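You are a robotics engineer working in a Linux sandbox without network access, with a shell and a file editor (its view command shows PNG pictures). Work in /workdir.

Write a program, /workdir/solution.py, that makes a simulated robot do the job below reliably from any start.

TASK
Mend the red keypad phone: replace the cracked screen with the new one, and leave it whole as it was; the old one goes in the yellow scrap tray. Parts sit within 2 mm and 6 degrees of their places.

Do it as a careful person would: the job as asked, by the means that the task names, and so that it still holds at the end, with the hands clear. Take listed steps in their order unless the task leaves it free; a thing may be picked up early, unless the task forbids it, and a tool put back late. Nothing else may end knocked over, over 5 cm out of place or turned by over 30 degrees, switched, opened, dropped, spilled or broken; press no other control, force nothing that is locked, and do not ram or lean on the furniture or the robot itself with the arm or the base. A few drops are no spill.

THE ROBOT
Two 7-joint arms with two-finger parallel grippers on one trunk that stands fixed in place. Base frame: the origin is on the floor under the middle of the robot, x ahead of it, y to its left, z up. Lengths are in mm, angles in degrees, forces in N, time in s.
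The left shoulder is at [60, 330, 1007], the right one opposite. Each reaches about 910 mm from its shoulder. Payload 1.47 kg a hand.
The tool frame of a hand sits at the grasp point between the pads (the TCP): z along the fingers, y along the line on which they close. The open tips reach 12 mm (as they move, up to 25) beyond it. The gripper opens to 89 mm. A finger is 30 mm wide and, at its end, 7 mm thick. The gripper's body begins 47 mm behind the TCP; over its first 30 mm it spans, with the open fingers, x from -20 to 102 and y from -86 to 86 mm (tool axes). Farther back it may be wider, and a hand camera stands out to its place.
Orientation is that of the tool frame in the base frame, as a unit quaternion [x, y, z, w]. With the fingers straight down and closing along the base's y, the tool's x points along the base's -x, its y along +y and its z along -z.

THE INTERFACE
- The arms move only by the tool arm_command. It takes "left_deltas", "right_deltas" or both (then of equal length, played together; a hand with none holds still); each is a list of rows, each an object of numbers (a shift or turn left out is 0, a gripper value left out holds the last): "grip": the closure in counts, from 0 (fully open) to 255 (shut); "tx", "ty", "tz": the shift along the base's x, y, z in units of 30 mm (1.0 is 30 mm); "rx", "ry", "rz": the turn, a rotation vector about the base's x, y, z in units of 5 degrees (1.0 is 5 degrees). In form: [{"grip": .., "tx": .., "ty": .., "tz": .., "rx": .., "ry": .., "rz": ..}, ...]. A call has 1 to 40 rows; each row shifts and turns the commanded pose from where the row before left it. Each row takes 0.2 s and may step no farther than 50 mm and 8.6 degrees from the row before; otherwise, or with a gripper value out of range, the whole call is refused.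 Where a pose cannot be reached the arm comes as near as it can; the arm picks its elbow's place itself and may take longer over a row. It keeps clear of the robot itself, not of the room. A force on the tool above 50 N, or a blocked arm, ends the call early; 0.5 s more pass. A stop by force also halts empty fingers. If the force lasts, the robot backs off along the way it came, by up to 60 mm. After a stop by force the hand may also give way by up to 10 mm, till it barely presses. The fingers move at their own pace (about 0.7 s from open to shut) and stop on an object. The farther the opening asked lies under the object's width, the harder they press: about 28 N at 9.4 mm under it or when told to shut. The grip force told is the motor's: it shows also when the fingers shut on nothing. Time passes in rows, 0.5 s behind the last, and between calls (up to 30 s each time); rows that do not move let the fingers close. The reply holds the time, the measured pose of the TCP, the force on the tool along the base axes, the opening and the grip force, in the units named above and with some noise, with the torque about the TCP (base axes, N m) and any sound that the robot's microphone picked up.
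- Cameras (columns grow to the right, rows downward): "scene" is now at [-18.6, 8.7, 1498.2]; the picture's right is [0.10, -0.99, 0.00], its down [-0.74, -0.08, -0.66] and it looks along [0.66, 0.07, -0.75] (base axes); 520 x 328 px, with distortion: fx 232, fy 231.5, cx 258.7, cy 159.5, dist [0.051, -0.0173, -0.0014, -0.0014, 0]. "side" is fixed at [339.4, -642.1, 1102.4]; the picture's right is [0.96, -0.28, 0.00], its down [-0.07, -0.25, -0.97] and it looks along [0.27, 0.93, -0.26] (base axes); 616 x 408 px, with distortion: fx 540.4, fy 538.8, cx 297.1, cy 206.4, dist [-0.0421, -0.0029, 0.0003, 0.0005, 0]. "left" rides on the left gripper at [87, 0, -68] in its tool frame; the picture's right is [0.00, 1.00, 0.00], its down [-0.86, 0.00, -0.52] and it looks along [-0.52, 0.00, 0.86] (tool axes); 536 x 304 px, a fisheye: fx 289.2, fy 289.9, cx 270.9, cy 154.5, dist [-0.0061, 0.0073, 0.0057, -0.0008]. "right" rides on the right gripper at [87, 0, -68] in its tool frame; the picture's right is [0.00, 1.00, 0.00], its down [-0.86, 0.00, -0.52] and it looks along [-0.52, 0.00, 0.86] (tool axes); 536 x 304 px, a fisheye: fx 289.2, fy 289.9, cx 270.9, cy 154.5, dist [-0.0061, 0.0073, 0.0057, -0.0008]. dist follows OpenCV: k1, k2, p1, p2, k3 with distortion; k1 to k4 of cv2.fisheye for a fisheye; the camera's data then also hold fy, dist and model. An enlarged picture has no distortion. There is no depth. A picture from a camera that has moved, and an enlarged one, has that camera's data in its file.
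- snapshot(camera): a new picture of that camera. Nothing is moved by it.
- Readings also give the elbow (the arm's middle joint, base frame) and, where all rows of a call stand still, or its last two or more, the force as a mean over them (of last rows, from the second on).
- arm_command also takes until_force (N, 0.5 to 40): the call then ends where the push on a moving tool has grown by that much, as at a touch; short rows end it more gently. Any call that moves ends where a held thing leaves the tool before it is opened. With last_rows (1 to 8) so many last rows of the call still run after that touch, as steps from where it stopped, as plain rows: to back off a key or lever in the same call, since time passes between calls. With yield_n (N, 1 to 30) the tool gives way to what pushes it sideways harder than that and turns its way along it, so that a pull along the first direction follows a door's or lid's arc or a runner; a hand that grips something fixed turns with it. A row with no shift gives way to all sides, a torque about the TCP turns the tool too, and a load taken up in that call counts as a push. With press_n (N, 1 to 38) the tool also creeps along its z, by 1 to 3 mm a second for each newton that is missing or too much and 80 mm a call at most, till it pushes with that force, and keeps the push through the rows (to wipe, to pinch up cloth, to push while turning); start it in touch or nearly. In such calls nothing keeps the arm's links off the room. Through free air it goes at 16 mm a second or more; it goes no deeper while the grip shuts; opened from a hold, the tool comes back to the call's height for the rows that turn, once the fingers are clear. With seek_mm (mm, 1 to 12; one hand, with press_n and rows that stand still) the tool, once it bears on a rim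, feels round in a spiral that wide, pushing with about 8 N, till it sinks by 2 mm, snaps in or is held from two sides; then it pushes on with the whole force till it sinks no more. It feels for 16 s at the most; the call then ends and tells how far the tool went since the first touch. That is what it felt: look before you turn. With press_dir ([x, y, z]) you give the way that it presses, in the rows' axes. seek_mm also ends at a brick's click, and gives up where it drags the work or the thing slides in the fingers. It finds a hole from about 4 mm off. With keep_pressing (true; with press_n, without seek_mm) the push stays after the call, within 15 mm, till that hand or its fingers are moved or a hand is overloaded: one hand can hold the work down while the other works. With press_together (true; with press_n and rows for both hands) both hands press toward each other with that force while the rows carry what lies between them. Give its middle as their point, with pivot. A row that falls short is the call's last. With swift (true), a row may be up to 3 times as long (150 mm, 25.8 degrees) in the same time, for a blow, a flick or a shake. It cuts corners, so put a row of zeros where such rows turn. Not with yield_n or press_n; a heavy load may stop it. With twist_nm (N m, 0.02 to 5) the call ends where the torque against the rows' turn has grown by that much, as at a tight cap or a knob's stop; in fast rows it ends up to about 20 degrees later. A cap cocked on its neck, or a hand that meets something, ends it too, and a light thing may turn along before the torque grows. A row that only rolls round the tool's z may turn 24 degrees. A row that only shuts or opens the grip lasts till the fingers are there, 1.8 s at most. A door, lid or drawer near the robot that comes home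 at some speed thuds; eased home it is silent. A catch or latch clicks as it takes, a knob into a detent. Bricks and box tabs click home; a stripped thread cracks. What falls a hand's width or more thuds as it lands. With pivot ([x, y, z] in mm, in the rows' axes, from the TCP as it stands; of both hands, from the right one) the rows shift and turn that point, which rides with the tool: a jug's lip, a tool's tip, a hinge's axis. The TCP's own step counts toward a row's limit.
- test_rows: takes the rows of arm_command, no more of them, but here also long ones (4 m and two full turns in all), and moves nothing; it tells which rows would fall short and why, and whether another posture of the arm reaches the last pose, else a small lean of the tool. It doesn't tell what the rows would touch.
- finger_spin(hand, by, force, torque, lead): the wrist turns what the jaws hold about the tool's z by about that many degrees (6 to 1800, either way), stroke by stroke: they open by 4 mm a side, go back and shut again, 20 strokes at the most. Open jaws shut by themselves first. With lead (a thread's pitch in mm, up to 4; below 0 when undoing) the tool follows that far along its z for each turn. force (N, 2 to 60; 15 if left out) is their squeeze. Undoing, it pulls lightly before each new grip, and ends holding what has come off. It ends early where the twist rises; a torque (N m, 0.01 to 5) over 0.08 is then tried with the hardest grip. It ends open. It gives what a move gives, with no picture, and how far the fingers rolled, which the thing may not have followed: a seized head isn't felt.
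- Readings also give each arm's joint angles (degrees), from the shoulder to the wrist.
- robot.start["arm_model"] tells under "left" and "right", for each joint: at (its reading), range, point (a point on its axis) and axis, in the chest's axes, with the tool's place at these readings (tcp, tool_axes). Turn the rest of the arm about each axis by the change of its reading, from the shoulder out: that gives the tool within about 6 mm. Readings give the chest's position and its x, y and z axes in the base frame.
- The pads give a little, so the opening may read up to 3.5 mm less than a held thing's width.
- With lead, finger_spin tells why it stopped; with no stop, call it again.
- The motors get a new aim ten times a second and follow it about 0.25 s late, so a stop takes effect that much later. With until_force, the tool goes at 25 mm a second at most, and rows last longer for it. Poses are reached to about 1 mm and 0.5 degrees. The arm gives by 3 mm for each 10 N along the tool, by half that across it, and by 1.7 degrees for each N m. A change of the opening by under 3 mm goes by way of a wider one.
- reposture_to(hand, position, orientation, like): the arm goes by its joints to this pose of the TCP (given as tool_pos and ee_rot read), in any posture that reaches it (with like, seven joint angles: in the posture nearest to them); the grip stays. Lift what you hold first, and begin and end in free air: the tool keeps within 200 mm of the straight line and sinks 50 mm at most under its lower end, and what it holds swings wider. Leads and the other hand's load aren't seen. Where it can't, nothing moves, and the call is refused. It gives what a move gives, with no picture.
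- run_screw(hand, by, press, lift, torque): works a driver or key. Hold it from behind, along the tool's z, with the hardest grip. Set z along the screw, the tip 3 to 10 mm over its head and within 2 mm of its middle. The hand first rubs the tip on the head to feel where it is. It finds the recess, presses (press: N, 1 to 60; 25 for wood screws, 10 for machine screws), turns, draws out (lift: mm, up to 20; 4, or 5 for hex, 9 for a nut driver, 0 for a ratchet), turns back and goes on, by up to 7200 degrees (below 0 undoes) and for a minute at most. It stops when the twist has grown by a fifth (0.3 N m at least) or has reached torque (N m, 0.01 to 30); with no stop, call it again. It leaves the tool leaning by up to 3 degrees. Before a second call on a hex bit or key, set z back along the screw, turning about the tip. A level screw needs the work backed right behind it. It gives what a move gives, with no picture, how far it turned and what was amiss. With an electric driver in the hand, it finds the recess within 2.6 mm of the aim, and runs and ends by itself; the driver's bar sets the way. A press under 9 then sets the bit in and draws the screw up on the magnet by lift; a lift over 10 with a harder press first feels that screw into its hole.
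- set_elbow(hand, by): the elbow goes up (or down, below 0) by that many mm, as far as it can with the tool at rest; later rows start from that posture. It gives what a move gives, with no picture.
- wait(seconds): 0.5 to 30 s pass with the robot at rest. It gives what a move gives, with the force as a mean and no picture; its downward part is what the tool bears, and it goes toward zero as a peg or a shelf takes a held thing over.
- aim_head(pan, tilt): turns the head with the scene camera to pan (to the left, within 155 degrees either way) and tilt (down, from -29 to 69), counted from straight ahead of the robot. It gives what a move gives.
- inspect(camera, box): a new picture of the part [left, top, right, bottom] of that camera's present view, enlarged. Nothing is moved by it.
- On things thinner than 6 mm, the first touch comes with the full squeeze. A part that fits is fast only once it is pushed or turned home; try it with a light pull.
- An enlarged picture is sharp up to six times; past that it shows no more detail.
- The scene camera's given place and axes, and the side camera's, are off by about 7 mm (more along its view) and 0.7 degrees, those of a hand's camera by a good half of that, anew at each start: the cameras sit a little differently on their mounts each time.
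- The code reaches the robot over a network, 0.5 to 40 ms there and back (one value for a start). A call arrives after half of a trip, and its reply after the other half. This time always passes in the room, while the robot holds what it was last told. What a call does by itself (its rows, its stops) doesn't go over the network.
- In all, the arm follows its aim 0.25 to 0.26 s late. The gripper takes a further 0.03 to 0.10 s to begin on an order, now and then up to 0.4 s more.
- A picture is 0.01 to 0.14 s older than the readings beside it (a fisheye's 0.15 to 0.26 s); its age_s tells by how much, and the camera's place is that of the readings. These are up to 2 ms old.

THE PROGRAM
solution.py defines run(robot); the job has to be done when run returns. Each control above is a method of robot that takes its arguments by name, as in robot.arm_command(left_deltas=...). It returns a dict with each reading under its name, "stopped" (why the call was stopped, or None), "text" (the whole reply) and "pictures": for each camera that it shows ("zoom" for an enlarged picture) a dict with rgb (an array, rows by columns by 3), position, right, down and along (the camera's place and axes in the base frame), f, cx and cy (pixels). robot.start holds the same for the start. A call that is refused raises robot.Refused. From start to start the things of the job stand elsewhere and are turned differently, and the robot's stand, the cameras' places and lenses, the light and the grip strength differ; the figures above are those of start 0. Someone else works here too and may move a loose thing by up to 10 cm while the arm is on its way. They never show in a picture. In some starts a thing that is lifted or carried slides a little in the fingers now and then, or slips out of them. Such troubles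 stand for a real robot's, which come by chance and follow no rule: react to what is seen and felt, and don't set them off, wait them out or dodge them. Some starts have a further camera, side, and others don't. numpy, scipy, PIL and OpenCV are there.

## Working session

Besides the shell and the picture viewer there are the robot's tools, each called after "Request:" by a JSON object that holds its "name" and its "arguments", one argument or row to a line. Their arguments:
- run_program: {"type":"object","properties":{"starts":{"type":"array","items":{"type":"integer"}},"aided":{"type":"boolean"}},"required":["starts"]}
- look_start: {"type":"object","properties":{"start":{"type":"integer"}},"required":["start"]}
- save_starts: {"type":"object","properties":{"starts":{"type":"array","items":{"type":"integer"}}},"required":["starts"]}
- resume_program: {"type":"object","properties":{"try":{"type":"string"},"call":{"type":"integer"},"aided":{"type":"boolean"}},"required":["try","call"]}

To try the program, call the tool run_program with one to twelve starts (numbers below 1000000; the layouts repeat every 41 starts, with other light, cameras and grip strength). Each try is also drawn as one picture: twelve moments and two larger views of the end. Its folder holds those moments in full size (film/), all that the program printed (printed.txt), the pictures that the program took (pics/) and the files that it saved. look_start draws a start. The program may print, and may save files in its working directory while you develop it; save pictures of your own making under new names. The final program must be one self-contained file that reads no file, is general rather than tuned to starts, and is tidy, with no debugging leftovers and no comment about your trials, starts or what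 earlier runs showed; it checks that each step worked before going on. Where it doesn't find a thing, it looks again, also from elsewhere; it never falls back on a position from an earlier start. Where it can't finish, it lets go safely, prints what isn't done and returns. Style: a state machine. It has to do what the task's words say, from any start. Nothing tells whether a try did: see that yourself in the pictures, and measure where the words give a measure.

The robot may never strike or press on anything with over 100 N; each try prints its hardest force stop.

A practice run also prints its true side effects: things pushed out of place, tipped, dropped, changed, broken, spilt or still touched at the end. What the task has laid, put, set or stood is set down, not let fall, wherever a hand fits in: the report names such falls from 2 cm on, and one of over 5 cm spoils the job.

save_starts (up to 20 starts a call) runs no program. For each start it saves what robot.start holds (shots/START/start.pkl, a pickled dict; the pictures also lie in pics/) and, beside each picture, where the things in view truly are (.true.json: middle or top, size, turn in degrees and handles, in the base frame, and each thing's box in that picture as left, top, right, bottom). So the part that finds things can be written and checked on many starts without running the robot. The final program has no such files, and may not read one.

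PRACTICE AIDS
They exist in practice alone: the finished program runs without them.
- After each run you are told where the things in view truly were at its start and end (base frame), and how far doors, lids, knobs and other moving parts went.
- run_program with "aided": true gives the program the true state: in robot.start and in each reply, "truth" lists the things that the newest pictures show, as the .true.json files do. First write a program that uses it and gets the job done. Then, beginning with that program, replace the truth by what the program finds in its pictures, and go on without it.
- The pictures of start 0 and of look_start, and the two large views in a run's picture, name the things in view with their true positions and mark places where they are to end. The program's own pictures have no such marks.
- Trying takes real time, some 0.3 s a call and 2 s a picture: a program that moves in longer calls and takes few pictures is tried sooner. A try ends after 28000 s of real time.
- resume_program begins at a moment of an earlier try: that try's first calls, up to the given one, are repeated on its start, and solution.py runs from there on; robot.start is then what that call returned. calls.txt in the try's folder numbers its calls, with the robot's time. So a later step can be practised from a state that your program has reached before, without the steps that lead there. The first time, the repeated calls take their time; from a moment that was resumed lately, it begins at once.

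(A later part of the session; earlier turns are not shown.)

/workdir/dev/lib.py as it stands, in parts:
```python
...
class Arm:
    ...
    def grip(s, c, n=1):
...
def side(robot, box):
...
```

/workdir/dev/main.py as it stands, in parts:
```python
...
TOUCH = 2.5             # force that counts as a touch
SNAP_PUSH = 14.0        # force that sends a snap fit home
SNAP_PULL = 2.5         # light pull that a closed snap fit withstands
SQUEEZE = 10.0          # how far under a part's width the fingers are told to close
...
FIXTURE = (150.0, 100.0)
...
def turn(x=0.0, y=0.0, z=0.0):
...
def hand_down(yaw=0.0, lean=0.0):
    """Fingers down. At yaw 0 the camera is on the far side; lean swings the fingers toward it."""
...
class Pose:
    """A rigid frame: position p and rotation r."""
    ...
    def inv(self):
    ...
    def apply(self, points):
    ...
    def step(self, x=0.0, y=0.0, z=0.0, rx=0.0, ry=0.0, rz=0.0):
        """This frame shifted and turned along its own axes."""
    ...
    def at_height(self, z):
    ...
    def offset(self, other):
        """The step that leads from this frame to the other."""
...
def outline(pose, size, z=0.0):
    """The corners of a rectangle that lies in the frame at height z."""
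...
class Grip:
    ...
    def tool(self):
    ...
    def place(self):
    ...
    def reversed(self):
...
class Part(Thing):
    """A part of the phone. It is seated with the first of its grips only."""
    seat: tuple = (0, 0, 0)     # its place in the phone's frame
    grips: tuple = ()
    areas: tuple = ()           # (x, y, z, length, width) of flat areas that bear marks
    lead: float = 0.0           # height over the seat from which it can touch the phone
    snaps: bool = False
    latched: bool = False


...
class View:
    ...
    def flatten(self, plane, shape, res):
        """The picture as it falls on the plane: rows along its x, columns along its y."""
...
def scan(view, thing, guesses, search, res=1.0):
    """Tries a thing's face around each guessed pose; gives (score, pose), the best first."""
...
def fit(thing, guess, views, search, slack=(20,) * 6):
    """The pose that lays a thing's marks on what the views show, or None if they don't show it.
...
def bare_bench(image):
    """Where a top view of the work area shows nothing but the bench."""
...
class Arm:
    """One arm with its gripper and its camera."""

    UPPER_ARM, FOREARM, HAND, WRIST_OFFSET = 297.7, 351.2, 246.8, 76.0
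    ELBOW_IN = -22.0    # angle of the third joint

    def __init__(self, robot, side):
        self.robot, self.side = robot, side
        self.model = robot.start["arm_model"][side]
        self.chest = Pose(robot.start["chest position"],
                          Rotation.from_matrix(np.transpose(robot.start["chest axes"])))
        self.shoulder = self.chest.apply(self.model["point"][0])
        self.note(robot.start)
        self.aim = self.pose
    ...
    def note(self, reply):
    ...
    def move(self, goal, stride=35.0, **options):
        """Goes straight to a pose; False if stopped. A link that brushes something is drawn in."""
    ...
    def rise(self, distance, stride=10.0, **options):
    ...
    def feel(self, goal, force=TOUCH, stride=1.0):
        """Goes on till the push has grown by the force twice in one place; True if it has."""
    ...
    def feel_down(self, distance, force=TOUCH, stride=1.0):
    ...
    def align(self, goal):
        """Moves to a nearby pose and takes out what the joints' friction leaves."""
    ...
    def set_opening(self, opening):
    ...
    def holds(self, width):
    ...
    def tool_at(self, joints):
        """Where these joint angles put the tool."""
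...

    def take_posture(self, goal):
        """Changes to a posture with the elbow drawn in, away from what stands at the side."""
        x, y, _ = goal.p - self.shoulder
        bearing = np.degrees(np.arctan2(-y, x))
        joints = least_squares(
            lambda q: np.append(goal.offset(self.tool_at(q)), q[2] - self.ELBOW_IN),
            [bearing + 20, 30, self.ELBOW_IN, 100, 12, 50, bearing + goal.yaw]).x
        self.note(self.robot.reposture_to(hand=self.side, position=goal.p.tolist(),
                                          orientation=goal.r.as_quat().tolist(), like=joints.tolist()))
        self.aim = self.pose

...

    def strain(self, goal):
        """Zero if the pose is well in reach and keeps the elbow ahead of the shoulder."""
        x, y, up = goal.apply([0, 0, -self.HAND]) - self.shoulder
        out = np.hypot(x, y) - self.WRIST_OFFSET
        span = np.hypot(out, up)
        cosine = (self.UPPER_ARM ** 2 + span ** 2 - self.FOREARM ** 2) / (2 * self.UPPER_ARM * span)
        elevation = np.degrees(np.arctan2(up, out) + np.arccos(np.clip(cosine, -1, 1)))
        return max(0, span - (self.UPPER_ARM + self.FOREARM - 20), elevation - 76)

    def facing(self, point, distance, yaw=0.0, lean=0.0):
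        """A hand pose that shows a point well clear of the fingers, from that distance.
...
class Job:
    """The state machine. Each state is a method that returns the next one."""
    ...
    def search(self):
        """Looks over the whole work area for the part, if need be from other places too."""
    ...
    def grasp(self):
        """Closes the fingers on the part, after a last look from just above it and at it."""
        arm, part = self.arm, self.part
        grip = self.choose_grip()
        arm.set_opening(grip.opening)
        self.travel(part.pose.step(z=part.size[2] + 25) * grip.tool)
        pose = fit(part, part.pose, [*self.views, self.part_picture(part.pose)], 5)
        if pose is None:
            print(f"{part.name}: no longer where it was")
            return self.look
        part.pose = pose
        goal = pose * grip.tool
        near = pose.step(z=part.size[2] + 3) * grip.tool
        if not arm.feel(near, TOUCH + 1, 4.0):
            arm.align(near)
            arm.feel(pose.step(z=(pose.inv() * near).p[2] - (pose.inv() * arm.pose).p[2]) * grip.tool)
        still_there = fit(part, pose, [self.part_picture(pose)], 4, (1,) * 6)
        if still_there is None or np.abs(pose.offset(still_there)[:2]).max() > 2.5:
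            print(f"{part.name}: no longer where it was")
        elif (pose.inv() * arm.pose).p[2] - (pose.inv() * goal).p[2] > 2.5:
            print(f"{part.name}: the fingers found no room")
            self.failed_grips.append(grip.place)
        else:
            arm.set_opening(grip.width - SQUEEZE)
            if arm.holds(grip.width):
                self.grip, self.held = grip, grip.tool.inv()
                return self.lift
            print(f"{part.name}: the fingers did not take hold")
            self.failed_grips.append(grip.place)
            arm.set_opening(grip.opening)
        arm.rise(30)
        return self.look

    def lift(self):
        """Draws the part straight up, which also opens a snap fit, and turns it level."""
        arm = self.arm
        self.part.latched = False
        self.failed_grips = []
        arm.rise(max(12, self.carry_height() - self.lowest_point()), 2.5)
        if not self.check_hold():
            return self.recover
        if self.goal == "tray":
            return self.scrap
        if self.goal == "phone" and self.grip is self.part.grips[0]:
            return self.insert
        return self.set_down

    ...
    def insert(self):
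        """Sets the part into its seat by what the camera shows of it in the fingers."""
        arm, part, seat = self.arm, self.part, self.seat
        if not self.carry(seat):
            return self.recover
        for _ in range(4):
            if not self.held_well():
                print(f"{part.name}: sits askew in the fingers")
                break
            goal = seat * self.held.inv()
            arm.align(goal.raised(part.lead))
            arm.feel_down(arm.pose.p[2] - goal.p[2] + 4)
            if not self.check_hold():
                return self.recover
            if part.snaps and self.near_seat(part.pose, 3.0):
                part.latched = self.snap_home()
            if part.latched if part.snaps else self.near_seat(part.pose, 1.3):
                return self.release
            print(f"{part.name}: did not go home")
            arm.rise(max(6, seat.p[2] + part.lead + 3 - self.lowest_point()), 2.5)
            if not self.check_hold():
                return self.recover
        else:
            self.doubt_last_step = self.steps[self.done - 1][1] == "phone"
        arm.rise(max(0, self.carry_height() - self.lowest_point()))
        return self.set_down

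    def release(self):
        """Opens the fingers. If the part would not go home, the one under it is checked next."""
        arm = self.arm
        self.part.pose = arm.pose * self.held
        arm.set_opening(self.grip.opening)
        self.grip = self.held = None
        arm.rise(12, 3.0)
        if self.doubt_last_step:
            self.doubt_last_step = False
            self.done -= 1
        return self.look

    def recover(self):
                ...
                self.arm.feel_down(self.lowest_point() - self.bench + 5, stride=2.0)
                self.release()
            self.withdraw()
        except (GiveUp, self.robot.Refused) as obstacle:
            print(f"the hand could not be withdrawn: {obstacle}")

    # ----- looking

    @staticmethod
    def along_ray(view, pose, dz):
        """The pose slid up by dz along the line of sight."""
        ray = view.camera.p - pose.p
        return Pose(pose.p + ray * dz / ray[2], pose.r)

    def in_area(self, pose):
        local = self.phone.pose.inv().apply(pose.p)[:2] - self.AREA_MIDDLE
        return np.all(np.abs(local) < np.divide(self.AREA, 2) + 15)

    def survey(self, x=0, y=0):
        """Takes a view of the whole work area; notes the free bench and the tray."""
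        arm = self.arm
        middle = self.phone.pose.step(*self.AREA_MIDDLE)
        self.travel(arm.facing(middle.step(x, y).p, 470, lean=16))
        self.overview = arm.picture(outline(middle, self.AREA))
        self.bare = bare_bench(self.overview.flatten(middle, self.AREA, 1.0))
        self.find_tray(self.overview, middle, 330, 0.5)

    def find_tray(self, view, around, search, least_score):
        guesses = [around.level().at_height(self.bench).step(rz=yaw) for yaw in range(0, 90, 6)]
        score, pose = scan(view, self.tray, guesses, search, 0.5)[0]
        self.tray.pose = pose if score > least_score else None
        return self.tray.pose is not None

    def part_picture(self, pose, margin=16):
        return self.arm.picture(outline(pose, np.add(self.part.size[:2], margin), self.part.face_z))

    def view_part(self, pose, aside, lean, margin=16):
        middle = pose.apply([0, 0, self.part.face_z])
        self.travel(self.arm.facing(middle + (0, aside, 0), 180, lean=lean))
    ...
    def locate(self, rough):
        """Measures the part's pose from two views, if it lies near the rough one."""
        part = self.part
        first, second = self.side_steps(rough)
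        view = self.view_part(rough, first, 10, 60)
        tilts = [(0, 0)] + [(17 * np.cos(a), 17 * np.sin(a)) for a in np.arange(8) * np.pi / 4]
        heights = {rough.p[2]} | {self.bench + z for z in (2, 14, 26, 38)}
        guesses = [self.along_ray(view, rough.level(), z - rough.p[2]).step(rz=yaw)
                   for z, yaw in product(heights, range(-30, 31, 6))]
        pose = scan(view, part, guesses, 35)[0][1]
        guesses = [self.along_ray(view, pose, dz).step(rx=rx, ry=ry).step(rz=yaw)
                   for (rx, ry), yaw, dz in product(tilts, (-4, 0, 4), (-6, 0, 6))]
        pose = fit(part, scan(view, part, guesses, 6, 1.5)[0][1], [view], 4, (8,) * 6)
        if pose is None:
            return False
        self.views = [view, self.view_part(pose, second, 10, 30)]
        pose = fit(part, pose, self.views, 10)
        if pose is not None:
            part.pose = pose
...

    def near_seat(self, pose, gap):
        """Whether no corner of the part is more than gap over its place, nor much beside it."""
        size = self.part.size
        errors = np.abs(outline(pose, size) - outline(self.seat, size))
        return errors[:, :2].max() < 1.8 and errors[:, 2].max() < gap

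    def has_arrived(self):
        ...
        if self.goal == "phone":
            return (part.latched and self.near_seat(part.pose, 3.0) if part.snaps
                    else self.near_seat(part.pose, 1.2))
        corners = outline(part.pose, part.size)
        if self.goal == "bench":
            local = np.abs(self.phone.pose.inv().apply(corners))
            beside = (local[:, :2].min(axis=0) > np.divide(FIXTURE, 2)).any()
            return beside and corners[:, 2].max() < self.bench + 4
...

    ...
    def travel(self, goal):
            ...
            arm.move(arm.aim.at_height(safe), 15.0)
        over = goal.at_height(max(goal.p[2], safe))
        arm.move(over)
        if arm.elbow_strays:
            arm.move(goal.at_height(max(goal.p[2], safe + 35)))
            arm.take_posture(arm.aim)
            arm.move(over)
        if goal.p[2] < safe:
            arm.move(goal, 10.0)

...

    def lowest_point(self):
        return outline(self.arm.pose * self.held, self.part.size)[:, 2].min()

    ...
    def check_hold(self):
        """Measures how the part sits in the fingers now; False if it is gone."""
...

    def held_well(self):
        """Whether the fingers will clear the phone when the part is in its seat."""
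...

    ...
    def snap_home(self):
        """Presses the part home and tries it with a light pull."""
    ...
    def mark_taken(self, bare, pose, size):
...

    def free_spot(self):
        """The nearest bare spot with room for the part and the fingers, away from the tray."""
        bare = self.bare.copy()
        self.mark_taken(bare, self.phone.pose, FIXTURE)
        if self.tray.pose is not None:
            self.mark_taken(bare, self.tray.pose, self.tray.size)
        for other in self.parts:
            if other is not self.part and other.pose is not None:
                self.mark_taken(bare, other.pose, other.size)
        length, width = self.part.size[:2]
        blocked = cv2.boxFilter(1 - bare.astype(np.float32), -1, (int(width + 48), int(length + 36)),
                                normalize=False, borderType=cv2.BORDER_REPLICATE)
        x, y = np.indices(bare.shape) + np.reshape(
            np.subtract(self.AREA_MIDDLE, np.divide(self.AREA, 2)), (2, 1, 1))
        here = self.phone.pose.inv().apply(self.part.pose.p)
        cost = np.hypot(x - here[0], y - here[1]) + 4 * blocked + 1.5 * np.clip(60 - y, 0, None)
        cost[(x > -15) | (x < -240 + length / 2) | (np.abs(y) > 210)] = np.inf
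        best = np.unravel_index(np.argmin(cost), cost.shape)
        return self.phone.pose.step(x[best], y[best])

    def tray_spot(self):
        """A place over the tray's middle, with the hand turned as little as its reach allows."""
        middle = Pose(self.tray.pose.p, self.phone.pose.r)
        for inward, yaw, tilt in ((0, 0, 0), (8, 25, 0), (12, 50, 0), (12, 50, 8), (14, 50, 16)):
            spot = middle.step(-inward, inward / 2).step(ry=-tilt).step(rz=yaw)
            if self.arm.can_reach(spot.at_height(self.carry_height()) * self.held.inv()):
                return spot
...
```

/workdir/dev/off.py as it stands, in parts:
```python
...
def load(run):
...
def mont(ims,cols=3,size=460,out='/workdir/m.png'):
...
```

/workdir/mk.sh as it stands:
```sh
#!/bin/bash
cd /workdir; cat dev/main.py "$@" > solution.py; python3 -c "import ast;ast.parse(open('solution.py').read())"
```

```bash
cd /workdir && ls shots/13 shots/13/pics runs/024_start13/film | head -40; python3 - <<'E'
import json,glob
for f in sorted(glob.glob('shots/13/pics/*scene*.true.json')+glob.glob('shots/13/*scene*.true.json')):
    print(f); 
    d=json.load(open(f))
    for t in (d if isinstance(d,list) else d.get('things',d)): print(t)
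E
```

```text
runs/024_start13/film:
00_0s.png
01_25s.png
02_61s.png
03_84s.png
04_110s.png
05_138s.png
06_195s.png
07_243s.png
08_303s.png
09_380s.png
10_520s.png
11_594s.png

shots/13:
pics
start.pkl

shots/13/pics:
000_left.json
000_left.png
000_left.true.json
000_right.json
000_right.png
000_right.true.json
000_scene.json
000_scene.png
000_scene.true.json
000_side.json
000_side.png
000_side.true.json
shots/13/pics/000_scene.true.json
{'name': 'new screen', 'centre': [415.0, 112.0, 742.0], 'size': [36.0, 44.0, 5.0], 'yaw': -93.0, 'tilt': 0, 'foot_top_z': [740.0, 745.0], 'box': [223, 169, 235, 180]}
{'name': 'red front shell', 'centre': [550.0, 160.0, 760.0], 'size': [54.0, 120.0, 11.0], 'yaw': -90.0, 'tilt': 0, 'foot_top_z': [754.0, 765.0]}
{'name': 'red battery cover', 'centre': [550.0, 160.0, 768.0], 'size': [59.0, 125.0, 19.0], 'yaw': -90.0, 'tilt': 0, 'foot_top_z': [759.0, 777.0], 'box': [208, 127, 227, 155]}
{'name': 'yellow scrap tray', 'top': [543.0, 33.0, 744.0], 'size': [100.0, 100.0], 'yaw': -158.0}
{'name': 'kitchen scale', 'centre': [450.0, -250.0, 787.0], 'size': [170.0, 220.0, 18.0], 'yaw': -90.0, 'tilt': 0, 'foot_top_z': [778.0, 796.0], 'box': [305, 134, 363, 187]}
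{'name': 'kitchen scale tare button', 'centre': [364.0, -305.0, 797.0], 'handles': [[364.0, -305.0, 799.0]], 'moves': 'slides', 'axis': [0.0, 0.0, -1.0], 'now': -0.0, 'shut_open': [0.0, 2.0], 'box': [350, 178, 356, 183]}
{'name': 'third left small parts cabinet drawer', 'centre': [655.0, -230.0, 880.0], 'handles': [[655.0, -313.0, 895.0]], 'moves': 'slides', 'axis': [0.0, -1.0, 0.0], 'now': 0.0, 'shut_open': [0.0, 125.0]}
{'name': 'yellow scrap tray', 'centre': [543.0, 33.0, 752.0], 'size': [110.0, 110.0, 25.0], 'yaw': -158.0, 'tilt': 0, 'foot_top_z': [740.0, 765.0], 'box': [234, 129, 269, 160]}
{'name': 'bottom left small parts cabinet drawer', 'centre': [655.0, -230.0, 807.0], 'handles': [[655.0, -313.0, 822.0]], 'moves': 'slides', 'axis': [0.0, -1.0, 0.0], 'now': 0.0, 'shut_open': [0.0, 125.0]}
```

View /workdir/runs/024_start13/film.png

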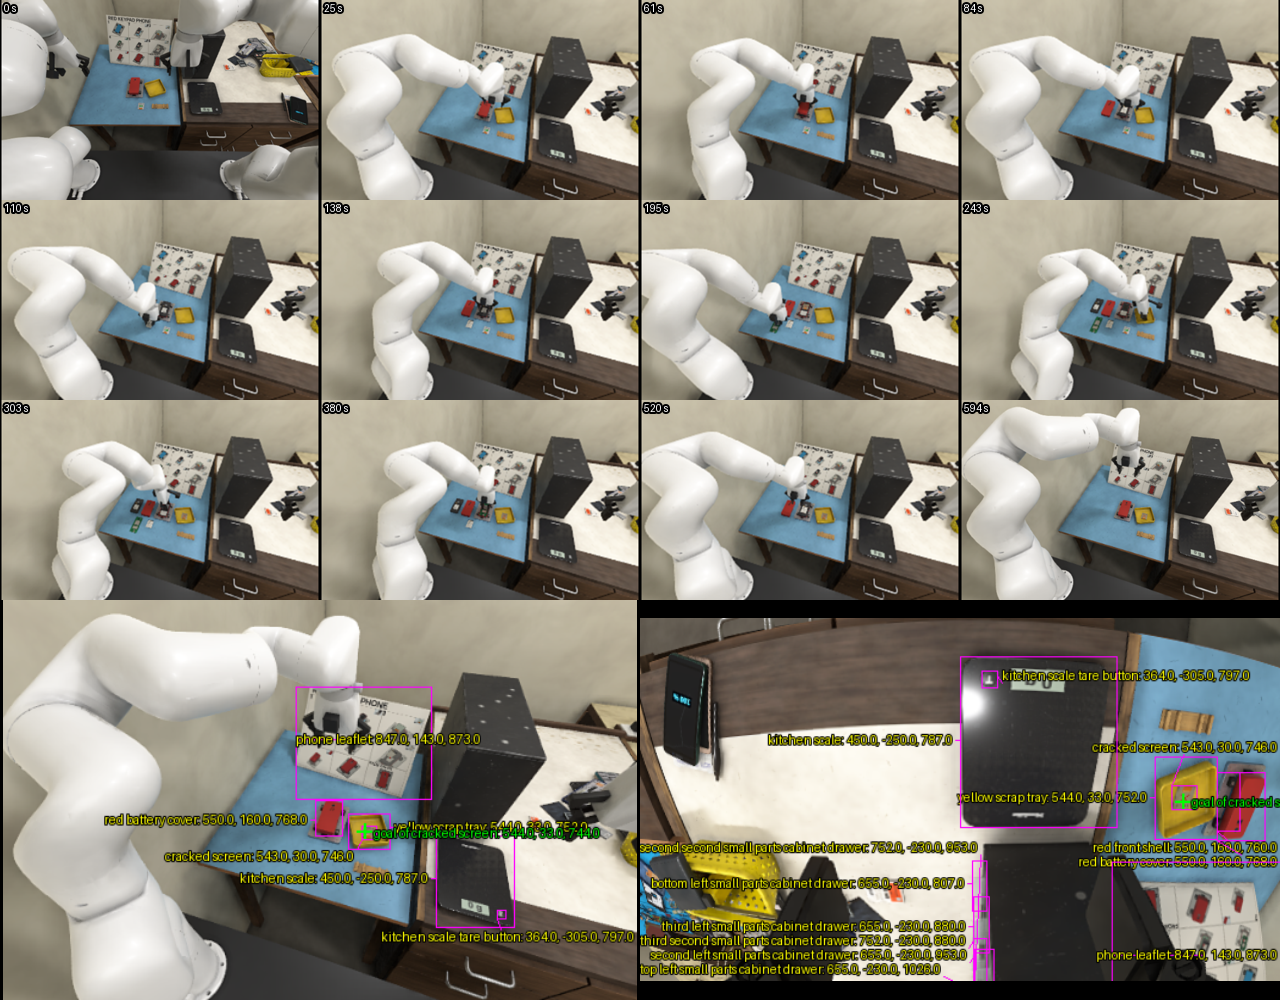

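```bash
cd /workdir && cat > t.py <<'E'
import sys,pickle; sys.path.insert(0,'dev')
from main import *
np.set_printoptions(precision=1,suppress=True,linewidth=200)
class R: start=pickle.load(open('shots/13/start.pkl','rb'))
arm=Arm(R,'left'); m=arm.model
print(m['range']); print(np.array(m['point'])); print(np.array(m['axis'])); print(m['at'], R.start['left_elbow'])
def elbow(q):
    pose=arm.chest
    for a,at,p,ax in list(zip(q,m['at'],m['point'],m['axis']))[:3]:
        r=turn(*np.multiply(ax,a-at)); pose=pose*Pose(p-r.apply(p),r)
    return pose.apply(m['point'][3]), pose.r.apply(m['axis'][3])
print(elbow(m['at']))
for q in ([52.6,-12.6,-44.1],[28.5,-11.7,-21],[20.9,-1.3,-29.5],[51.9,-4.5,-47.3],[26.2,-8.8,-22]): print(q,*elbow(q))
for goal in (Pose((380,380,768),hand_down()),arm.facing(np.array([376,379,742]),180,lean=10),Pose((400,300,768),hand_down()),Pose((535,350,768),hand_down()),Pose((535,450,768),hand_down()),Pose((550,160,790),hand_down()),arm.facing(np.array([455,160,740]),470,lean=16),Pose((750,260,790),hand_down())):
    print('goal',goal.p,np.degrees((goal.r*hand_down().inv()).as_rotvec()))
    q=None
    for j3 in (0,-22,-45,-70,-90,-110):
        x,y,_=goal.p-arm.shoulder; b=np.degrees(np.arctan2(-y,x))
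        q0=[b-j3,30,j3,100,12,50,b] if q is None else q
        s=least_squares(lambda q: np.append(goal.offset(arm.tool_at(q)),q[2]-j3),q0); q=s.x
        print('   ',q,*elbow(q),round(s.cost,2))
E
python3 t.py
```

```text
[[-175.0, 175.0], [-116.0, 118.0], [-175.0, 175.0], [-3.0, 181.0], [-175.0, 175.0], [-95.0, 178.0], [-175.0, 175.0]]
[[ 60.  330.    0. ]
 [ 60.  330.    0. ]
 [-39.5 184.1 233.8]
 [  6.3 192.  258.2]
 [333.3 318.6 277.9]
 [333.3 318.6 277.9]
 [401.5 352.  180.9]]
[[ 0.   0.  -1. ]
 [-0.8  0.6  0. ]
 [ 0.3  0.5 -0.8]
 [-0.4  0.9  0.4]
 [-0.9 -0.4  0.1]
 [-0.4  0.9 -0. ]
 [-0.   0.   1. ]]
[-55.72, -37.07, 39.39, 129.56, 22.76, 81.43, 153.93] [6.2, 192.5, 1261.7]
(array([   6.3,  191.9, 1265.5]), array([-0.4,  0.9,  0.4]))
[52.6, -12.6, -44.1] [  72.6  373.5 1301.5] [ 0.2  1.  -0.2]
[28.5, -11.7, -21] [  59.   351.8 1304.1] [ 0.1  1.  -0.1]
[20.9, -1.3, -29.5] [ 105.7  340.  1301.2] [-0.1  1.  -0. ]
[51.9, -4.5, -47.3] [  98.1  343.8 1302.2] [ 0.1  1.  -0.1]
[26.2, -8.8, -22] [  71.7  346.  1304.3] [ 0.1  1.  -0.1]
goal [380. 380. 768.] [0. 0. 0.]
    [ -8.9  -1.4   0.  158.9  -0.   22.5  -8.9] [ 104.6  336.8 1301.5] [-0.2  1.  -0. ] 0.0
    [ 12.8  -1.6 -22.  158.9  -1.5  22.5  -7.8] [ 104.1  340.  1301.5] [-0.2  1.  -0. ] 0.0
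    [ 35.3  -2.  -45.  158.9  -3.7  22.6  -6.2] [ 103.3  344.6 1301.4] [-0.2  1.  -0. ] 0.0
    [ 59.1  -3.9 -70.  158.8  -9.5  22.8  -2.1] [ 101.3  356.9 1300.8] [-0.2  1.  -0.1] 0.0
    [ 74.2 -15.6 -90.  157.1 -35.7  27.5  16.7] [  89.2  420.  1289.5] [-0.3  0.9 -0.3] 0.0
    [ 103.1    3.9 -110.   158.8    9.5   22.8  -15.7] [ 107.6  316.6 1300.8] [-0.1  1.   0.1] 0.0
goal [379.3 380.2 842.6] [-0. 12.  0.]
    [ -8.   -7.4   0.  145.8  -2.1  53.5  -6.6] [  74.4  331.8 1304.6] [-0.1  1.  -0. ] 0.0
    [ 14.   -7.9 -22.  145.8  -5.6  53.7  -3.7] [  72.3  347.  1304.2] [-0.1  1.  -0.1] 0.0
    [ 37.  -10.3 -45.  145.6 -10.7  54.2   0.5] [  69.6  369.1 1302.2] [-0.1  1.  -0.1] 0.0
    [ 62.5 -20.9 -70.  144.8 -24.3  57.8  11.6] [  63.3  430.3 1287.5] [-0.1  0.9 -0.3] 0.0
    [ 80.7 -38.  -84.7 138.1 -37.9  72.   24. ] [  83.   512.5 1241.2] [-0.   0.8 -0.6] 30.37
    [ 101.8   20.9 -110.   145.1   20.8   56.6  -25.3] [  90.4  233.6 1287.3] [-0.2  0.9  0.3] 0.0
goal [400. 300. 768.] [0. 0. 0.]
    [  5.    1.3  -0.  155.5  -0.   23.2   5. ] [ 118.8  324.6 1299. ] [ 0.1  1.  -0. ] 0.0
    [ 27.3   1.4 -22.  155.5   1.3  23.2   4.1] [ 118.6  321.7 1299. ] [0.1 1.  0. ] 0.0
    [ 50.6   1.8 -45.  155.5   3.3  23.3   2.7] [ 118.2  317.4 1298.9] [0.1 1.  0. ] 0.0
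    [ 76.8   4.  -70.  155.4   9.5  23.5  -1.9] [ 116.8  303.4 1298.3] [0.1 1.  0.1] 0.0
    [ 95.   -0.  -90.  157.6  -0.   20.2   5. ] [ 112.3  325.2 1300.3] [ 0.1  1.  -0. ] 4.15
    [ 113.2   -4.1 -110.   155.4   -9.6   23.5   11.9] [ 120.6  345.8 1298.3] [ 0.1  1.  -0.1] 0.0
goal [535. 350. 768.] [0. 0. 0.]
    [ -2.4  20.4  -0.  127.4  -0.   32.2  -2.4] [ 211.4  336.2 1263.5] [-0.  1. -0.] 0.0
    [ 20.   22.1 -22.  127.   14.9  33.2 -13.1] [ 212.8  295.2 1260.4] [-0.   1.   0.1] 0.0
    [ 42.7  29.1 -45.  125.6  33.9  38.  -26.4] [ 213.6  238.6 1245.3] [0.  0.9 0.3] 0.0
    [ 63.1  51.1 -70.  122.4  62.1  55.9 -43.5] [ 212.2  138.5 1177. ] [0.  0.7 0.7] 0.0
    [ 69.6  87.7 -90.  120.6  88.   88.8 -51. ] [ 211.2   73.8 1019.1] [-0.  0.  1.] 0.0
    [  63.2  124.5 -110.   121.9  113.2  122.6  -45.6] [217.5 127.8 855.9] [-0.1 -0.6  0.8] 0.0
goal [535. 450. 768.] [0. 0. 0.]
    [-14.2  22.5   0.  124.1  -0.   33.4 -14.2] [ 215.7  369.2 1257.9] [-0.2  1.  -0. ] 0.0
    [  7.9  24.3 -22.  123.7  15.7  34.6 -25.4] [ 226.1  326.6 1254.3] [-0.2  1.   0.2] 0.0
    [ 30.1  31.7 -45.  122.2  35.4  39.9 -38.9] [ 239.   268.9 1237.2] [-0.2  0.9  0.4] 0.0
    [ 49.6  53.7 -70.  119.   63.2  58.1 -55.1] [ 257.6  173.8 1166. ] [-0.1  0.6  0.8] 0.0
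    [ 55.6  87.9 -90.  117.4  88.1  89.  -61.8] [ 268.7  118.  1018. ] [-0.  0.  1.] 0.0
    [  49.6  122.3 -110.   118.6  112.6  120.7  -56.9] [264.2 166.  865.8] [ 0.1 -0.6  0.8] 0.0
goal [550. 160. 790.] [0. 0. 0.]
    [ 19.1  23.9   0.  117.1  -0.   39.1  19.1] [ 217.4  275.2 1253.9] [ 0.3  0.9 -0. ] 0.0
    [ 40.2  25.7 -22.  116.7  14.6  40.2   9. ] [ 203.2  234.5 1250.2] [0.3 0.9 0.2] 0.0
    [ 61.3  32.9 -45.  115.4  32.9  45.   -3.3] [ 184.   180.7 1233.1] [0.3 0.9 0.4] 0.0
    [ 79.3  53.4 -70.  112.5  59.5  61.2 -18.6] [ 154.3   97.3 1167.4] [0.2 0.6 0.8] 0.0
    [ 84.5  83.1 -90.  110.7  83.5  87.6 -26. ] [ 140.1   45.4 1042.6] [-0.   0.1  1. ] 0.0
    [  79.2  113.4 -110.   111.2  106.6  115.9  -24. ] [160.   68.1 907.1] [-0.3 -0.4  0.9] 0.0
goal [ 533.1  161.2 1110.9] [ 0. -2. -0.]
    [20.   3.8 -0.  89.2 -0.7 85.  20. ] [ 127.7  305.2 1296.1] [ 0.3  0.9 -0. ] 0.0
    [ 40.8   4.1 -22.   89.2   0.9  85.   18.8] [ 125.5  299.2 1296. ] [0.3 0.9 0. ] 0.0
    [ 62.2   5.3 -45.   89.2   3.2  85.1  17.2] [ 122.7  290.4 1295.6] [0.3 1.  0.1] 0.0
    [ 83.3   9.7 -70.   89.1   8.7  85.6  13.2] [ 116.9  268.9 1293. ] [0.2 1.  0.2] 0.0
    [ 91.4  24.3 -90.   88.2  24.2  89.7   2.1] [ 109.6  208.2 1274.4] [0.  0.9 0.4] 0.0
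    [  82.6   52.7 -110.    85.    52.8  107.   -15.6] [ 137.7  115.9 1199. ] [-0.4  0.5  0.7] 0.0
goal [750. 260. 790.] [0. 0. 0.]
    [ 5.8 57.9  0.  58.4 -0.  63.8  5.8] [ 334.6  302.  1118.6] [ 0.1  1.  -0. ] 0.0
    [ 17.4  60.  -22.   57.8  20.8  65.7  -3. ] [ 331.2  265.6 1111.8] [0.1 0.9 0.3] 0.0
    [ 27.4  66.3 -45.   56.2  43.   71.7 -10.9] [ 328.6  232.7 1090.8] [0.1 0.8 0.6] 0.0
    [ 33.9  77.  -70.   54.4  67.6  81.9 -16.6] [ 327.7  209.1 1055.5] [0.  0.4 0.9] 0.0
    [ 35.5  87.  -90.   53.8  87.6  91.8 -18.3] [ 328.6  202.5 1022.7] [-0.  0.  1.] 0.0
    [  33.9   96.9 -110.    54.2  107.6  101.8  -17.2] [330.7 207.5 989.6] [-0.1 -0.3  0.9] 0.0
```

```bash
cd /workdir && for d in runs/023_start12 runs/024_start3 runs/024_start9 runs/024_start10; do echo "### $d"; grep -B7 "did not take hold" $d/printed.txt | cut -c1-170; done; echo; for d in runs/023_start0 runs/024_start3; do echo "### $d"; grep -B12 -A12 "slipped out" $d/printed.txt | cut -c1-170; done
```

```text
### runs/023_start12
    pose [750.06 260.1  762.3 ] r[0.   0.   0.11] seat 
    truth green keypad board [750.0, 261.0, 764.0] -90.0 0
== grasp t=176 elbow_y<=-1000000000 [24.0, 38.1, -18.6, 85.1, 13.1, 48.9, 2.1]
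    fit grasp 4 [37, 36, 35, 38] [750.01 260.07 761.98] r[-0.03  0.14  0.11] d [-0.05 -0.03 -0.33 -0.03  0.14 -0.01]
    aligned [ 0.1  -0.3   0.21  0.03 -0.21 -0.24]
      ! t=187.4 [756.4 258.2 787.8] F [-0.7, 0.0, -0.8] w 34.3 ['touch']
    fit grasp 1 [39] [750.17 259.89 762.37] r[0.02 0.08 0.06] d [ 0.16 -0.18  0.39  0.05 -0.05 -0.05]
board: the fingers did not take hold
### runs/024_start3
    truth green keypad board [701.0, 260.0, 764.0] -90.0 0
== grasp t=182 elbow_y<=-1000000000 [19.6, 27.8, -10.6, 101.4, 4.5, 41.6, 7.4]
    opening 35 -> w 35.2 gf 0.0 [664.3 226.3 858.5]
    fit grasp 4 [37, 36, 35, 38] [700.15 259.99 761.95] r[-0.05 -0.01 -0.03] d [ 0.02 -0.05  0.13 -0.05 -0.01 -0.  ]
    aligned [-0.14  0.22 -0.3   0.05 -0.01  0.08]
    fit grasp 1 [39] [700.2  259.97 761.89] r[-0.08  0.07 -0.04] d [ 0.05 -0.02 -0.06 -0.03  0.08 -0.  ]
    opening 16 -> w 15.9 gf 0.1 [707.7 258.  792. ]
board: the fingers did not take hold
--
    truth green keypad board [551.0, 383.0, 743.0] -90.0 0
== grasp t=367 elbow_y<=-1000000000 [41.6, 7.8, -39.1, 134.7, 8.3, 33.4, -4.0]
    opening 35 -> w 34.7 gf 0.1 [520.3 311.4 838.5]
    fit grasp 3 [70, 71, 72] [551.07 382.99 740.83] r[-0.01 -0.33  0.14] d [ 0.03 -0.07  0.15 -0.08 -0.04  0.01]
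    aligned [-0.27  0.31  0.02  0.12  0.01 -0.21]
    fit grasp 1 [73] [550.83 382.87 740.18] r[-0.08  0.02  0.16] d [-0.24 -0.12 -0.65 -0.07  0.36  0.02]
    opening 16 -> w 16.4 gf 0.0 [557.8 380.7 770.4]
board: the fingers did not take hold
### runs/024_start9
    truth green keypad board [600.0, 160.0, 764.0] -90.0 0
== grasp t=184 elbow_y<=-1000000000 [26.0, 16.1, -2.3, 118.3, -5.7, 36.4, 28.1]
    opening 35 -> w 34.4 gf 0.1 [562.9 120.1 858.4]
    fit grasp 4 [37, 36, 35, 38] [600.   159.7  762.44] r[-0.02  0.01  0.02] d [ 0.02  0.06  0.08 -0.02  0.01  0.  ]
    aligned [-0.31 -0.19  0.99 -0.1  -0.1   0.13]
    fit grasp 1 [39] [600.25 159.66 762.4 ] r[-0.03  0.05  0.01] d [ 0.25 -0.04 -0.04 -0.01  0.04 -0.01]
    opening 16 -> w 16.3 gf 0.1 [607.4 157.8 791.9]
board: the fingers did not take hold
### runs/024_start10
    pose [650.91 209.71 763.25] r[ 0.49 -0.49 -0.02] seat [ 0.73 -0.15  0.9   0.49 -0.49  0.06]
    truth green keypad board [650.0, 210.0, 764.0] -90.0 0
== grasp t=444 elbow_y<=-1000000000 [33.2, 19.0, -25.5, 116.4, 11.1, 36.7, 1.5]
    fit grasp 3 [87, 88, 89] [650.89 209.64 762.98] r[ 0.01 -0.25 -0.02] d [-0.02 -0.07 -0.26 -0.48  0.24  0.  ]
    aligned [ 0.16  0.74 -0.14 -0.35  0.09  0.44]
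    fit grasp 1 [90] [650.61 209.7  762.68] r[-0.07  0.07 -0.08] d [-0.29  0.06 -0.3  -0.08  0.32 -0.06]
    opening 16 -> w 16.4 gf 0.1 [659.2 208.4 792.1]
board: the fingers did not take hold

### runs/023_start0
    fit locate 1 [93] [684.49 266.94 740.22] r[ 0.11 -0.4   0.27] d [ 0.16  0.03  0.83  0.11 -0.4   0.05]
    fit locate 2 [93, 94] [684.35 266.7  740.46] r[-0.67 -0.22  0.28] d [-0.14 -0.24  0.24 -0.78  0.18  0.01]
== judge t=517 elbow_y<=274 [30.3, 27.9, -18.3, 102.9, 8.7, 40.9, 8.4]
    pose [684.35 266.7  740.46] r[-0.67 -0.22  0.28] seat [-15.2  106.86 -18.45  -0.67  -0.22   0.11]
    truth red battery cover [684.0, 267.0, 749.0] -90.0 0
== grasp t=517 elbow_y<=-1000000000 [30.3, 27.9, -18.3, 102.9, 8.7, 40.9, 8.4]
    fit grasp 3 [93, 94, 95] [684.42 266.92 740.08] r[-0.2  -0.35  0.27] d [ 0.07  0.23 -0.38  0.47 -0.13 -0.01]
    aligned [ 0.08 -0.32 -0.22  0.2   0.22  0.04]
    fit grasp 1 [96] [684.45 266.87 740.15] r[-0.04 -0.25  0.24] d [ 0.04 -0.05  0.07  0.16  0.1  -0.03]
== lift t=532 elbow_y<=272 [18.8, 45.4, -16.7, 87.2, 15.6, 49.1, -3.1]
      ! t=535.0 [684.1 267.8 788.3] F [0.9, -0.1, 1.5] w 48.7 ['stopped in row 12 (left hand): the held thing left the tool; the commanded pose is now the measured one']
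== recover t=535 elbow_y<=268 [19.0, 43.2, -17.1, 87.0, 14.8, 51.5, -2.7]
cover: slipped out of the fingers
== look t=536 elbow_y<=270 [19.2, 41.3, -17.5, 86.7, 14.2, 53.6, -2.3]
    scan locate cover 0.99 [684.43 266.34 739.9 ] r[0.   0.   0.23]
    scan locate cover 0.99 [684.44 266.34 739.9 ] r[0.   0.   0.23]
    fit locate 1 [97] [684.55 266.32 740.29] r[-0.24 -0.37  0.14] d [ 0.11 -0.02  0.39 -0.24 -0.37 -0.09]
    fit locate 2 [97, 98] [684.51 266.41 739.43] r[ 0.08 -0.49  0.13] d [-0.04  0.1  -0.86  0.31 -0.13 -0.01]
== judge t=542 elbow_y<=276 [30.6, 28.1, -18.6, 102.6, 9.1, 41.3, 8.5]
    pose [684.51 266.41 739.43] r[ 0.08 -0.49  0.13] seat [-15.03 106.57 -19.48   0.08  -0.49  -0.04]
    truth red battery cover [685.0, 266.0, 749.0] -90.0 0
== grasp t=542 elbow_y<=-1000000000 [30.6, 28.1, -18.6, 102.6, 9.1, 41.3, 8.5]
    fit grasp 3 [97, 98, 99] [684.4  266.15 740.05] r[-0.18 -0.1   0.16] d [-0.11 -0.25  0.63 -0.26  0.39  0.04]
    aligned [-0.31 -0.6   0.05  0.07  0.02  0.05]
    fit grasp 1 [100] [684.56 266.27 740.1 ] r[-0.13 -0.1   0.11] d [ 0.16  0.11  0.05  0.05 -0.   -0.05]
### runs/024_start3
== judge t=572 elbow_y<=303 [43.6, 10.3, -35.0, 132.7, 8.7, 29.1, 2.5]
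    pose [578.26 319.35 739.28] r[-0.    0.02 -0.13] seat [-107.9    59.24  -29.53   -0.      0.02   -0.1 ]
    truth small white battery [578.0, 319.0, 743.0] -90.0 0
== grasp t=572 elbow_y<=-1000000000 [43.6, 10.3, -35.0, 132.7, 8.7, 29.1, 2.5]
    opening 44 -> w 44.4 gf 0.1 [542.2 262.4 840.2]
    fit grasp 3 [103, 104, 105] [578.29 319.28 739.43] r[-0.02 -0.   -0.12] d [ 0.03 -0.07  0.15 -0.01 -0.02  0.01]
    aligned [-0.29 -0.11  0.03 -0.21 -0.12  0.11]
    fit grasp 1 [106] [578.35 319.05 739.46] r[-0.   -0.02 -0.13] d [ 0.06 -0.23  0.03  0.01 -0.02 -0.01]
    opening 24 -> w 34.2 gf 25.3 [577.7 319.4 766.3]
== lift t=587 elbow_y<=288 [29.6, 30.5, -29.5, 116.5, 23.8, 39.0, -15.6]
      ! t=591.3 [577.7 321.  809. ] F [0.5, 0.2, 0.0] w 24.2 ['stopped in row 17 (left hand): the held thing left the tool; the commanded pose is now the measured one']
== recover t=591 elbow_y<=269 [31.4, 25.3, -32.2, 116.1, 19.4, 43.9, -12.8]
battery: slipped out of the fingers
== look t=593 elbow_y<=273 [32.1, 22.9, -33.2, 115.7, 17.4, 46.3, -11.4]
    scan locate battery 0.94 [578.38 323.5  739.82] r[  0.     0.   -18.23]
    scan locate battery 0.95 [578.28 323.47 739.82] r[  0.     0.   -18.23]
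    fit locate 1 [107] [578.15 323.19 739.59] r[ -0.06   0.07 -17.29] d [-0.04 -0.31 -0.23 -0.07  0.06  0.94]
    fit locate 2 [107, 108] [578.1  323.19 739.09] r[  0.23   0.32 -17.29] d [-0.05 -0.01 -0.5   0.25  0.29 -0.  ]
== judge t=598 elbow_y<=303 [42.7, 9.7, -34.2, 133.5, 7.5, 28.6, 3.2]
    pose [578.1  323.19 739.09] r[  0.23   0.32 -17.29] seat [-108.07   63.08  -29.73    0.23    0.32  -17.26]
    truth small white battery [578.0, 323.0, 743.0] -107.0 0
== grasp t=598 elbow_y<=-1000000000 [42.7, 9.7, -34.2, 133.5, 7.5, 28.6, 3.2]
    fit grasp 3 [107, 108, 109] [578.2  323.19 739.59] r[  0.05   0.   -17.29] d [ 0.09  0.03  0.5  -0.13 -0.33 -0.  ]
    aligned [-0.07  0.08  0.79  0.17 -0.02 -0.04]
    fit grasp 1 [110] [578.49 322.93 739.53] r[  0.05   0.02 -17.29] d [ 0.36 -0.16 -0.06 -0.    0.01  0.  ]
```

```bash
cd /workdir && cp dev/main.py dev/main_v2.py && python3 - <<'E'
import re
p='dev/main.py'; s=open(p).read()
def rep(a,b,n=1):
    global s
    assert s.count(a)==n,(s.count(a),a)
    s=s.replace(a,b)

rep('''SNAP_PUSH = 14.0 ''','''SLIDE_IN = 6.0          # force that takes a snap fit over its lead-in
SNAP_PUSH = 14.0 ''')
rep('''    latched: bool = False
''','''    seated: bool = False        # whether it was felt and seen to go home
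''')
# posture
rep('''    ELBOW_IN = -22.0    # angle of the third joint
''','')
a=s.index('    def take_posture(self, goal):'); b=s.index('    def strain(self, goal):')
s=s[:a]+'''    @staticmethod
    def elbow_stray(joints):
        """How far the third joint is from the angle that keeps the elbow in."""
        return joints[2] + np.clip(10 + 1.5 * joints[1], 0, 22)

    def joints_for(self, goal):
        """Joint angles for a pose, with the elbow drawn in, away from what stands at the side."""
        x, y, _ = goal.p - self.shoulder
        bearing = np.degrees(np.arctan2(-y, x))
        return least_squares(lambda q: np.append(goal.offset(self.tool_at(q)), self.elbow_stray(q)),
                             [bearing + 20, 30, -22, 100, 12, 50, bearing + goal.yaw]).x

    def take_posture(self, goal):
        self.note(self.robot.reposture_to(
            hand=self.side, position=goal.p.tolist(), orientation=goal.r.as_quat().tolist(),
            like=self.joints_for(goal).tolist()))
        self.aim = self.pose

    def cramped_at(self, goal):
        """Whether the elbow gets behind the shoulder there, where rows let it swing out."""
        return self.joints_for(goal)[1] < 2

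'''+s[b:]
rep('''        over = goal.at_height(max(goal.p[2], safe))
        arm.move(over)
        if arm.elbow_strays:
            arm.move(goal.at_height(max(goal.p[2], safe + 35)))
            arm.take_posture(arm.aim)
            arm.move(over)
        if goal.p[2] < safe:
''','''        over = goal.at_height(max(goal.p[2], safe))
        if abs(arm.elbow_stray(arm.joints)) > 22 or arm.cramped_at(over):
            arm.rise(max(0, safe + 25 - arm.aim.p[2]), 25.0)
            arm.take_posture(goal.at_height(max(goal.p[2], safe + 25)))
        arm.move(over)
        if goal.p[2] < safe:
''')
# grasp
a=s.index('        part.pose = pose\n        goal = pose * grip.tool'); b=s.index('    def lift(self):')
s=s[:a]+'''        part.pose = pose
        near = pose.step(z=part.size[2] + 3) * grip.tool
        touched = arm.feel(near, TOUCH + 1, 4.0)
        if not touched:
            arm.align(near)
            touched = self.descend(pose, grip)
        close_up = fit(part, pose, [self.part_picture(pose)], 4, (1,) * 6)
        if close_up is None or np.abs(pose.offset(close_up)[:2]).max() > 2.5:
            print(f"{part.name}: no longer where it was")
            arm.rise(30)
            return self.look
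        if not touched:
            self.descend(close_up, grip)
        if grip.tip[2] + self.depth_left(close_up, grip) < 0.7 * part.size[2]:
            arm.set_opening(grip.width - SQUEEZE)
            if arm.holds(grip.width):
                self.grip, self.held = grip, grip.tool.inv()
                return self.lift
            arm.set_opening(grip.opening)
        print(f"{part.name}: the fingers found no hold")
        self.failed_grips.append(grip.place)
        arm.rise(30)
        return self.look

'''+s[b:]
rep('''    def lowest_point(self):''','''    def depth_left(self, pose, grip):
        """How far the hand still has to go down beside a part that has this pose."""
        return pose.inv().apply(self.arm.pose.p)[2] - grip.tool.p[2]

    def descend(self, pose, grip):
        """Sinks the open fingers to the grip's depth; True if they touch something first."""
        arm = self.arm
        for _ in range(4):
            depth = self.depth_left(pose, grip)
            if depth < 0.5:
                break
            if arm.feel(Pose(arm.aim.p - pose.r.apply([0, 0, depth]), arm.aim.r)):
                return True
        return False

    def lowest_point(self):''')
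rep('self.part.latched = False','self.part.seated = False')
rep('''            arm.feel_down(arm.pose.p[2] - goal.p[2] + 4)
            if not self.check_hold():
                return self.recover
            if part.snaps and self.near_seat(part.pose, 3.0):
                part.latched = self.snap_home()
            if part.latched if part.snaps else self.near_seat(part.pose, 1.3):
                return self.release
''','''            arm.feel_down(arm.pose.p[2] - goal.p[2] + 5, SLIDE_IN if part.snaps else TOUCH)
            if not self.check_hold():
                return self.recover
            if part.snaps:
                part.seated = self.near_seat(part.pose, 3.0) and self.snap_home()
            else:
                part.seated = self.near_seat(part.pose, 1.3 + self.extra_depth())
            if part.seated:
                return self.release
''')
rep('''    def held_well(self):''','''    def extra_depth(self):
        """By how much the fingers reach deeper than meant, and so land before the part does."""
        return max(0, self.grip.tool.p[2] - self.held.inv().p[2])

    def held_well(self):''')
rep('''        """Opens the fingers. If the part would not go home, the one under it is checked next."""''',
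    '''        """Opens the fingers. If the part would not go home, the one under it is seated anew."""''')
rep('''            self.done -= 1
''','''            self.done -= 1
            self.part.seated = False
''')
rep('''            return (part.latched and self.near_seat(part.pose, 3.0) if part.snaps
                    else self.near_seat(part.pose, 1.2))
''','''            return part.seated and self.near_seat(part.pose, 3.0 if part.snaps else 2.0, 2.2)
''')
rep('''    def near_seat(self, pose, gap):
        """Whether no corner of the part is more than gap over its place, nor much beside it."""''',
'''    def near_seat(self, pose, over, beside=1.8):
        """Whether no corner of the part is farther than that over or beside its place."""''')
rep('errors[:, :2].max() < 1.8 and errors[:, 2].max() < gap','errors[:, :2].max() < beside and errors[:, 2].max() < over')
rep('''            beside = (local[:, :2].min(axis=0) > np.divide(FIXTURE, 2)).any()''',
    '''            beside = (local[:, :2].min(axis=0) > np.divide(FIXTURE, 2) + 12).any()''')
# locate
a=s.index('        tilts = [(0, 0)] + ['); b=s.index('        if pose is None:\n            return False\n        self.views = [view, self.view_part')
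s=s[:a]+'''        heights = {rough.p[2]} | {self.bench + z for z in (2, 14, 26, 38)}
        guesses = [self.along_ray(view, rough.level(), z - rough.p[2]).step(rz=yaw)
                   for z, yaw in product(heights, range(-30, 31, 6))]
        level = scan(view, part, guesses, 35)[0][1]
        for tilts in ((-16, 0, 16), range(-48, 49, 16)):
            guesses = [self.along_ray(view, level, dz).step(rx=rx, ry=ry).step(rz=yaw)
                       for rx, ry, yaw, dz in product(tilts, tilts, (-5, 0, 5), (-8, 0, 8))]
            pose = fit(part, scan(view, part, guesses, 8, 1.5)[0][1], [view], 4, (8,) * 6)
            if pose is not None:
                break
'''+s[b:]
# parking
a=s.index('    def free_spot(self):'); b=s.index('    def tray_spot(self):')
s=s[:a]+'''    def free_spot(self):
        """A bare spot with room for the part and the fingers, near the phone but not the tray.

        Parts that come out later get the nearer spots, so that none is carried over another.
        """
        bare = self.bare.copy()
        self.mark_taken(bare, self.phone.pose, FIXTURE)
        for other in (self.tray, *self.parts):
            if other is not self.part and other.pose is not None:
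                self.mark_taken(bare, other.pose, other.size)
        x, y = np.indices(bare.shape) + np.reshape(
            np.subtract(self.AREA_MIDDLE, np.divide(self.AREA, 2)), (2, 1, 1))
        later = [part for part, goal in self.steps[self.done + 1:] if goal == "bench"]
        for part in (*reversed(later), self.part):
            length, width = part.size[:2]
            room = int(width + 48), int(length + 36)
            blocked = cv2.boxFilter(1 - bare.astype(np.float32), -1, room, normalize=False,
                                    borderType=cv2.BORDER_REPLICATE)
            cost = np.hypot(x, y) + 4 * blocked + 1.5 * np.clip(60 - y, 0, None)
            cost[(x > -15) | (x < -240 + length / 2) | (np.abs(y) > 210)] = np.inf
            best = np.unravel_index(np.argmin(cost), cost.shape)
            spot = self.phone.pose.step(x[best], y[best])
            self.mark_taken(bare, spot, part.size)
        return spot

'''+s[b:]
open(p,'w').write(s)
E
cat > t.py <<'E'
import sys,pickle,re,glob; sys.path.insert(0,'dev')
from off import *
class R: start=pickle.load(open('shots/13/start.pkl','rb'))
ims=[]
for d in sorted(glob.glob('runs/024_*')):
    V=load(d[5:]); T=open(d+'/printed.txt').read()
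    p=np.array(re.search(r'phone found at \[(.*?)\]',T).group(1).split(),float)
    J=Job(R); J.phone.pose=Pose(p); v=[v for v in V if v.who=='survey'][0]
    mid=J.phone.pose.step(*J.AREA_MIDDLE); im=v.flatten(mid,J.AREA,1.0); J.bare=bare_bench(im); J.find_tray(v,mid,330,.5)
    out=[]
    im=np.ascontiguousarray(im.clip(0,255).astype(np.uint8))
    for k in range(4):
        J.done=k; s=J.free_spot(); J.part.pose=s; out.append((s.p-p)[:2].round())
        c=mid.inv().apply(outline(s,J.part.size))[:,:2]+np.divide(J.AREA,2)
        cv2.polylines(im,[np.round(c[:,::-1]).astype(np.int32)],True,[(255,0,0),(255,255,255),(0,0,0),(0,160,0)][k],2)
    print(d,out); ims.append(im[::-1,::-1])
mont(ims[:6],3,500)
E
python3 t.py
```

```text
runs/024_start1 [array([-151.,  141.]), array([-15.,  95.]), array([-15., 210.]), array([-150.,   60.])]
runs/024_start10 [array([-151.,  141.]), array([-15.,  95.]), array([-15., 210.]), array([-150.,   60.])]
runs/024_start13 [array([-151.,  141.]), array([-15.,  95.]), array([-15., 210.]), array([-151.,   60.])]
runs/024_start15 [array([-151.,  141.]), array([-15.,  94.]), array([-15., 210.]), array([-150.,   60.])]
runs/024_start16 [array([-151.,  141.]), array([-15.,  95.]), array([-154.,  -13.]), array([-149.,   61.])]
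runs/024_start2 [array([-151.,  141.]), array([-15.,  95.]), array([-156.,  -13.]), array([-150.,   61.])]
runs/024_start3 [array([-151.,  141.]), array([-15.,  96.]), array([-155.,  -13.]), array([-149.,   61.])]
runs/024_start4 [array([-151.,  141.]), array([-15.,  95.]), array([-154.,  -13.]), array([-149.,   61.])]
runs/024_start6 [array([-151.,  141.]), array([-15.,  95.]), array([-155.,  -13.]), array([-149.,   61.])]
runs/024_start7 [array([-151.,  141.]), array([-15.,  94.]), array([-156.,  -13.]), array([-150.,   61.])]
runs/024_start8 [array([-151.,  141.]), array([-15.,  94.]), array([-15., 210.]), array([-149.,   60.])]
runs/024_start9 [array([-151.,  141.]), array([-15.,  95.]), array([-15., 210.]), array([-150.,   60.])]
```

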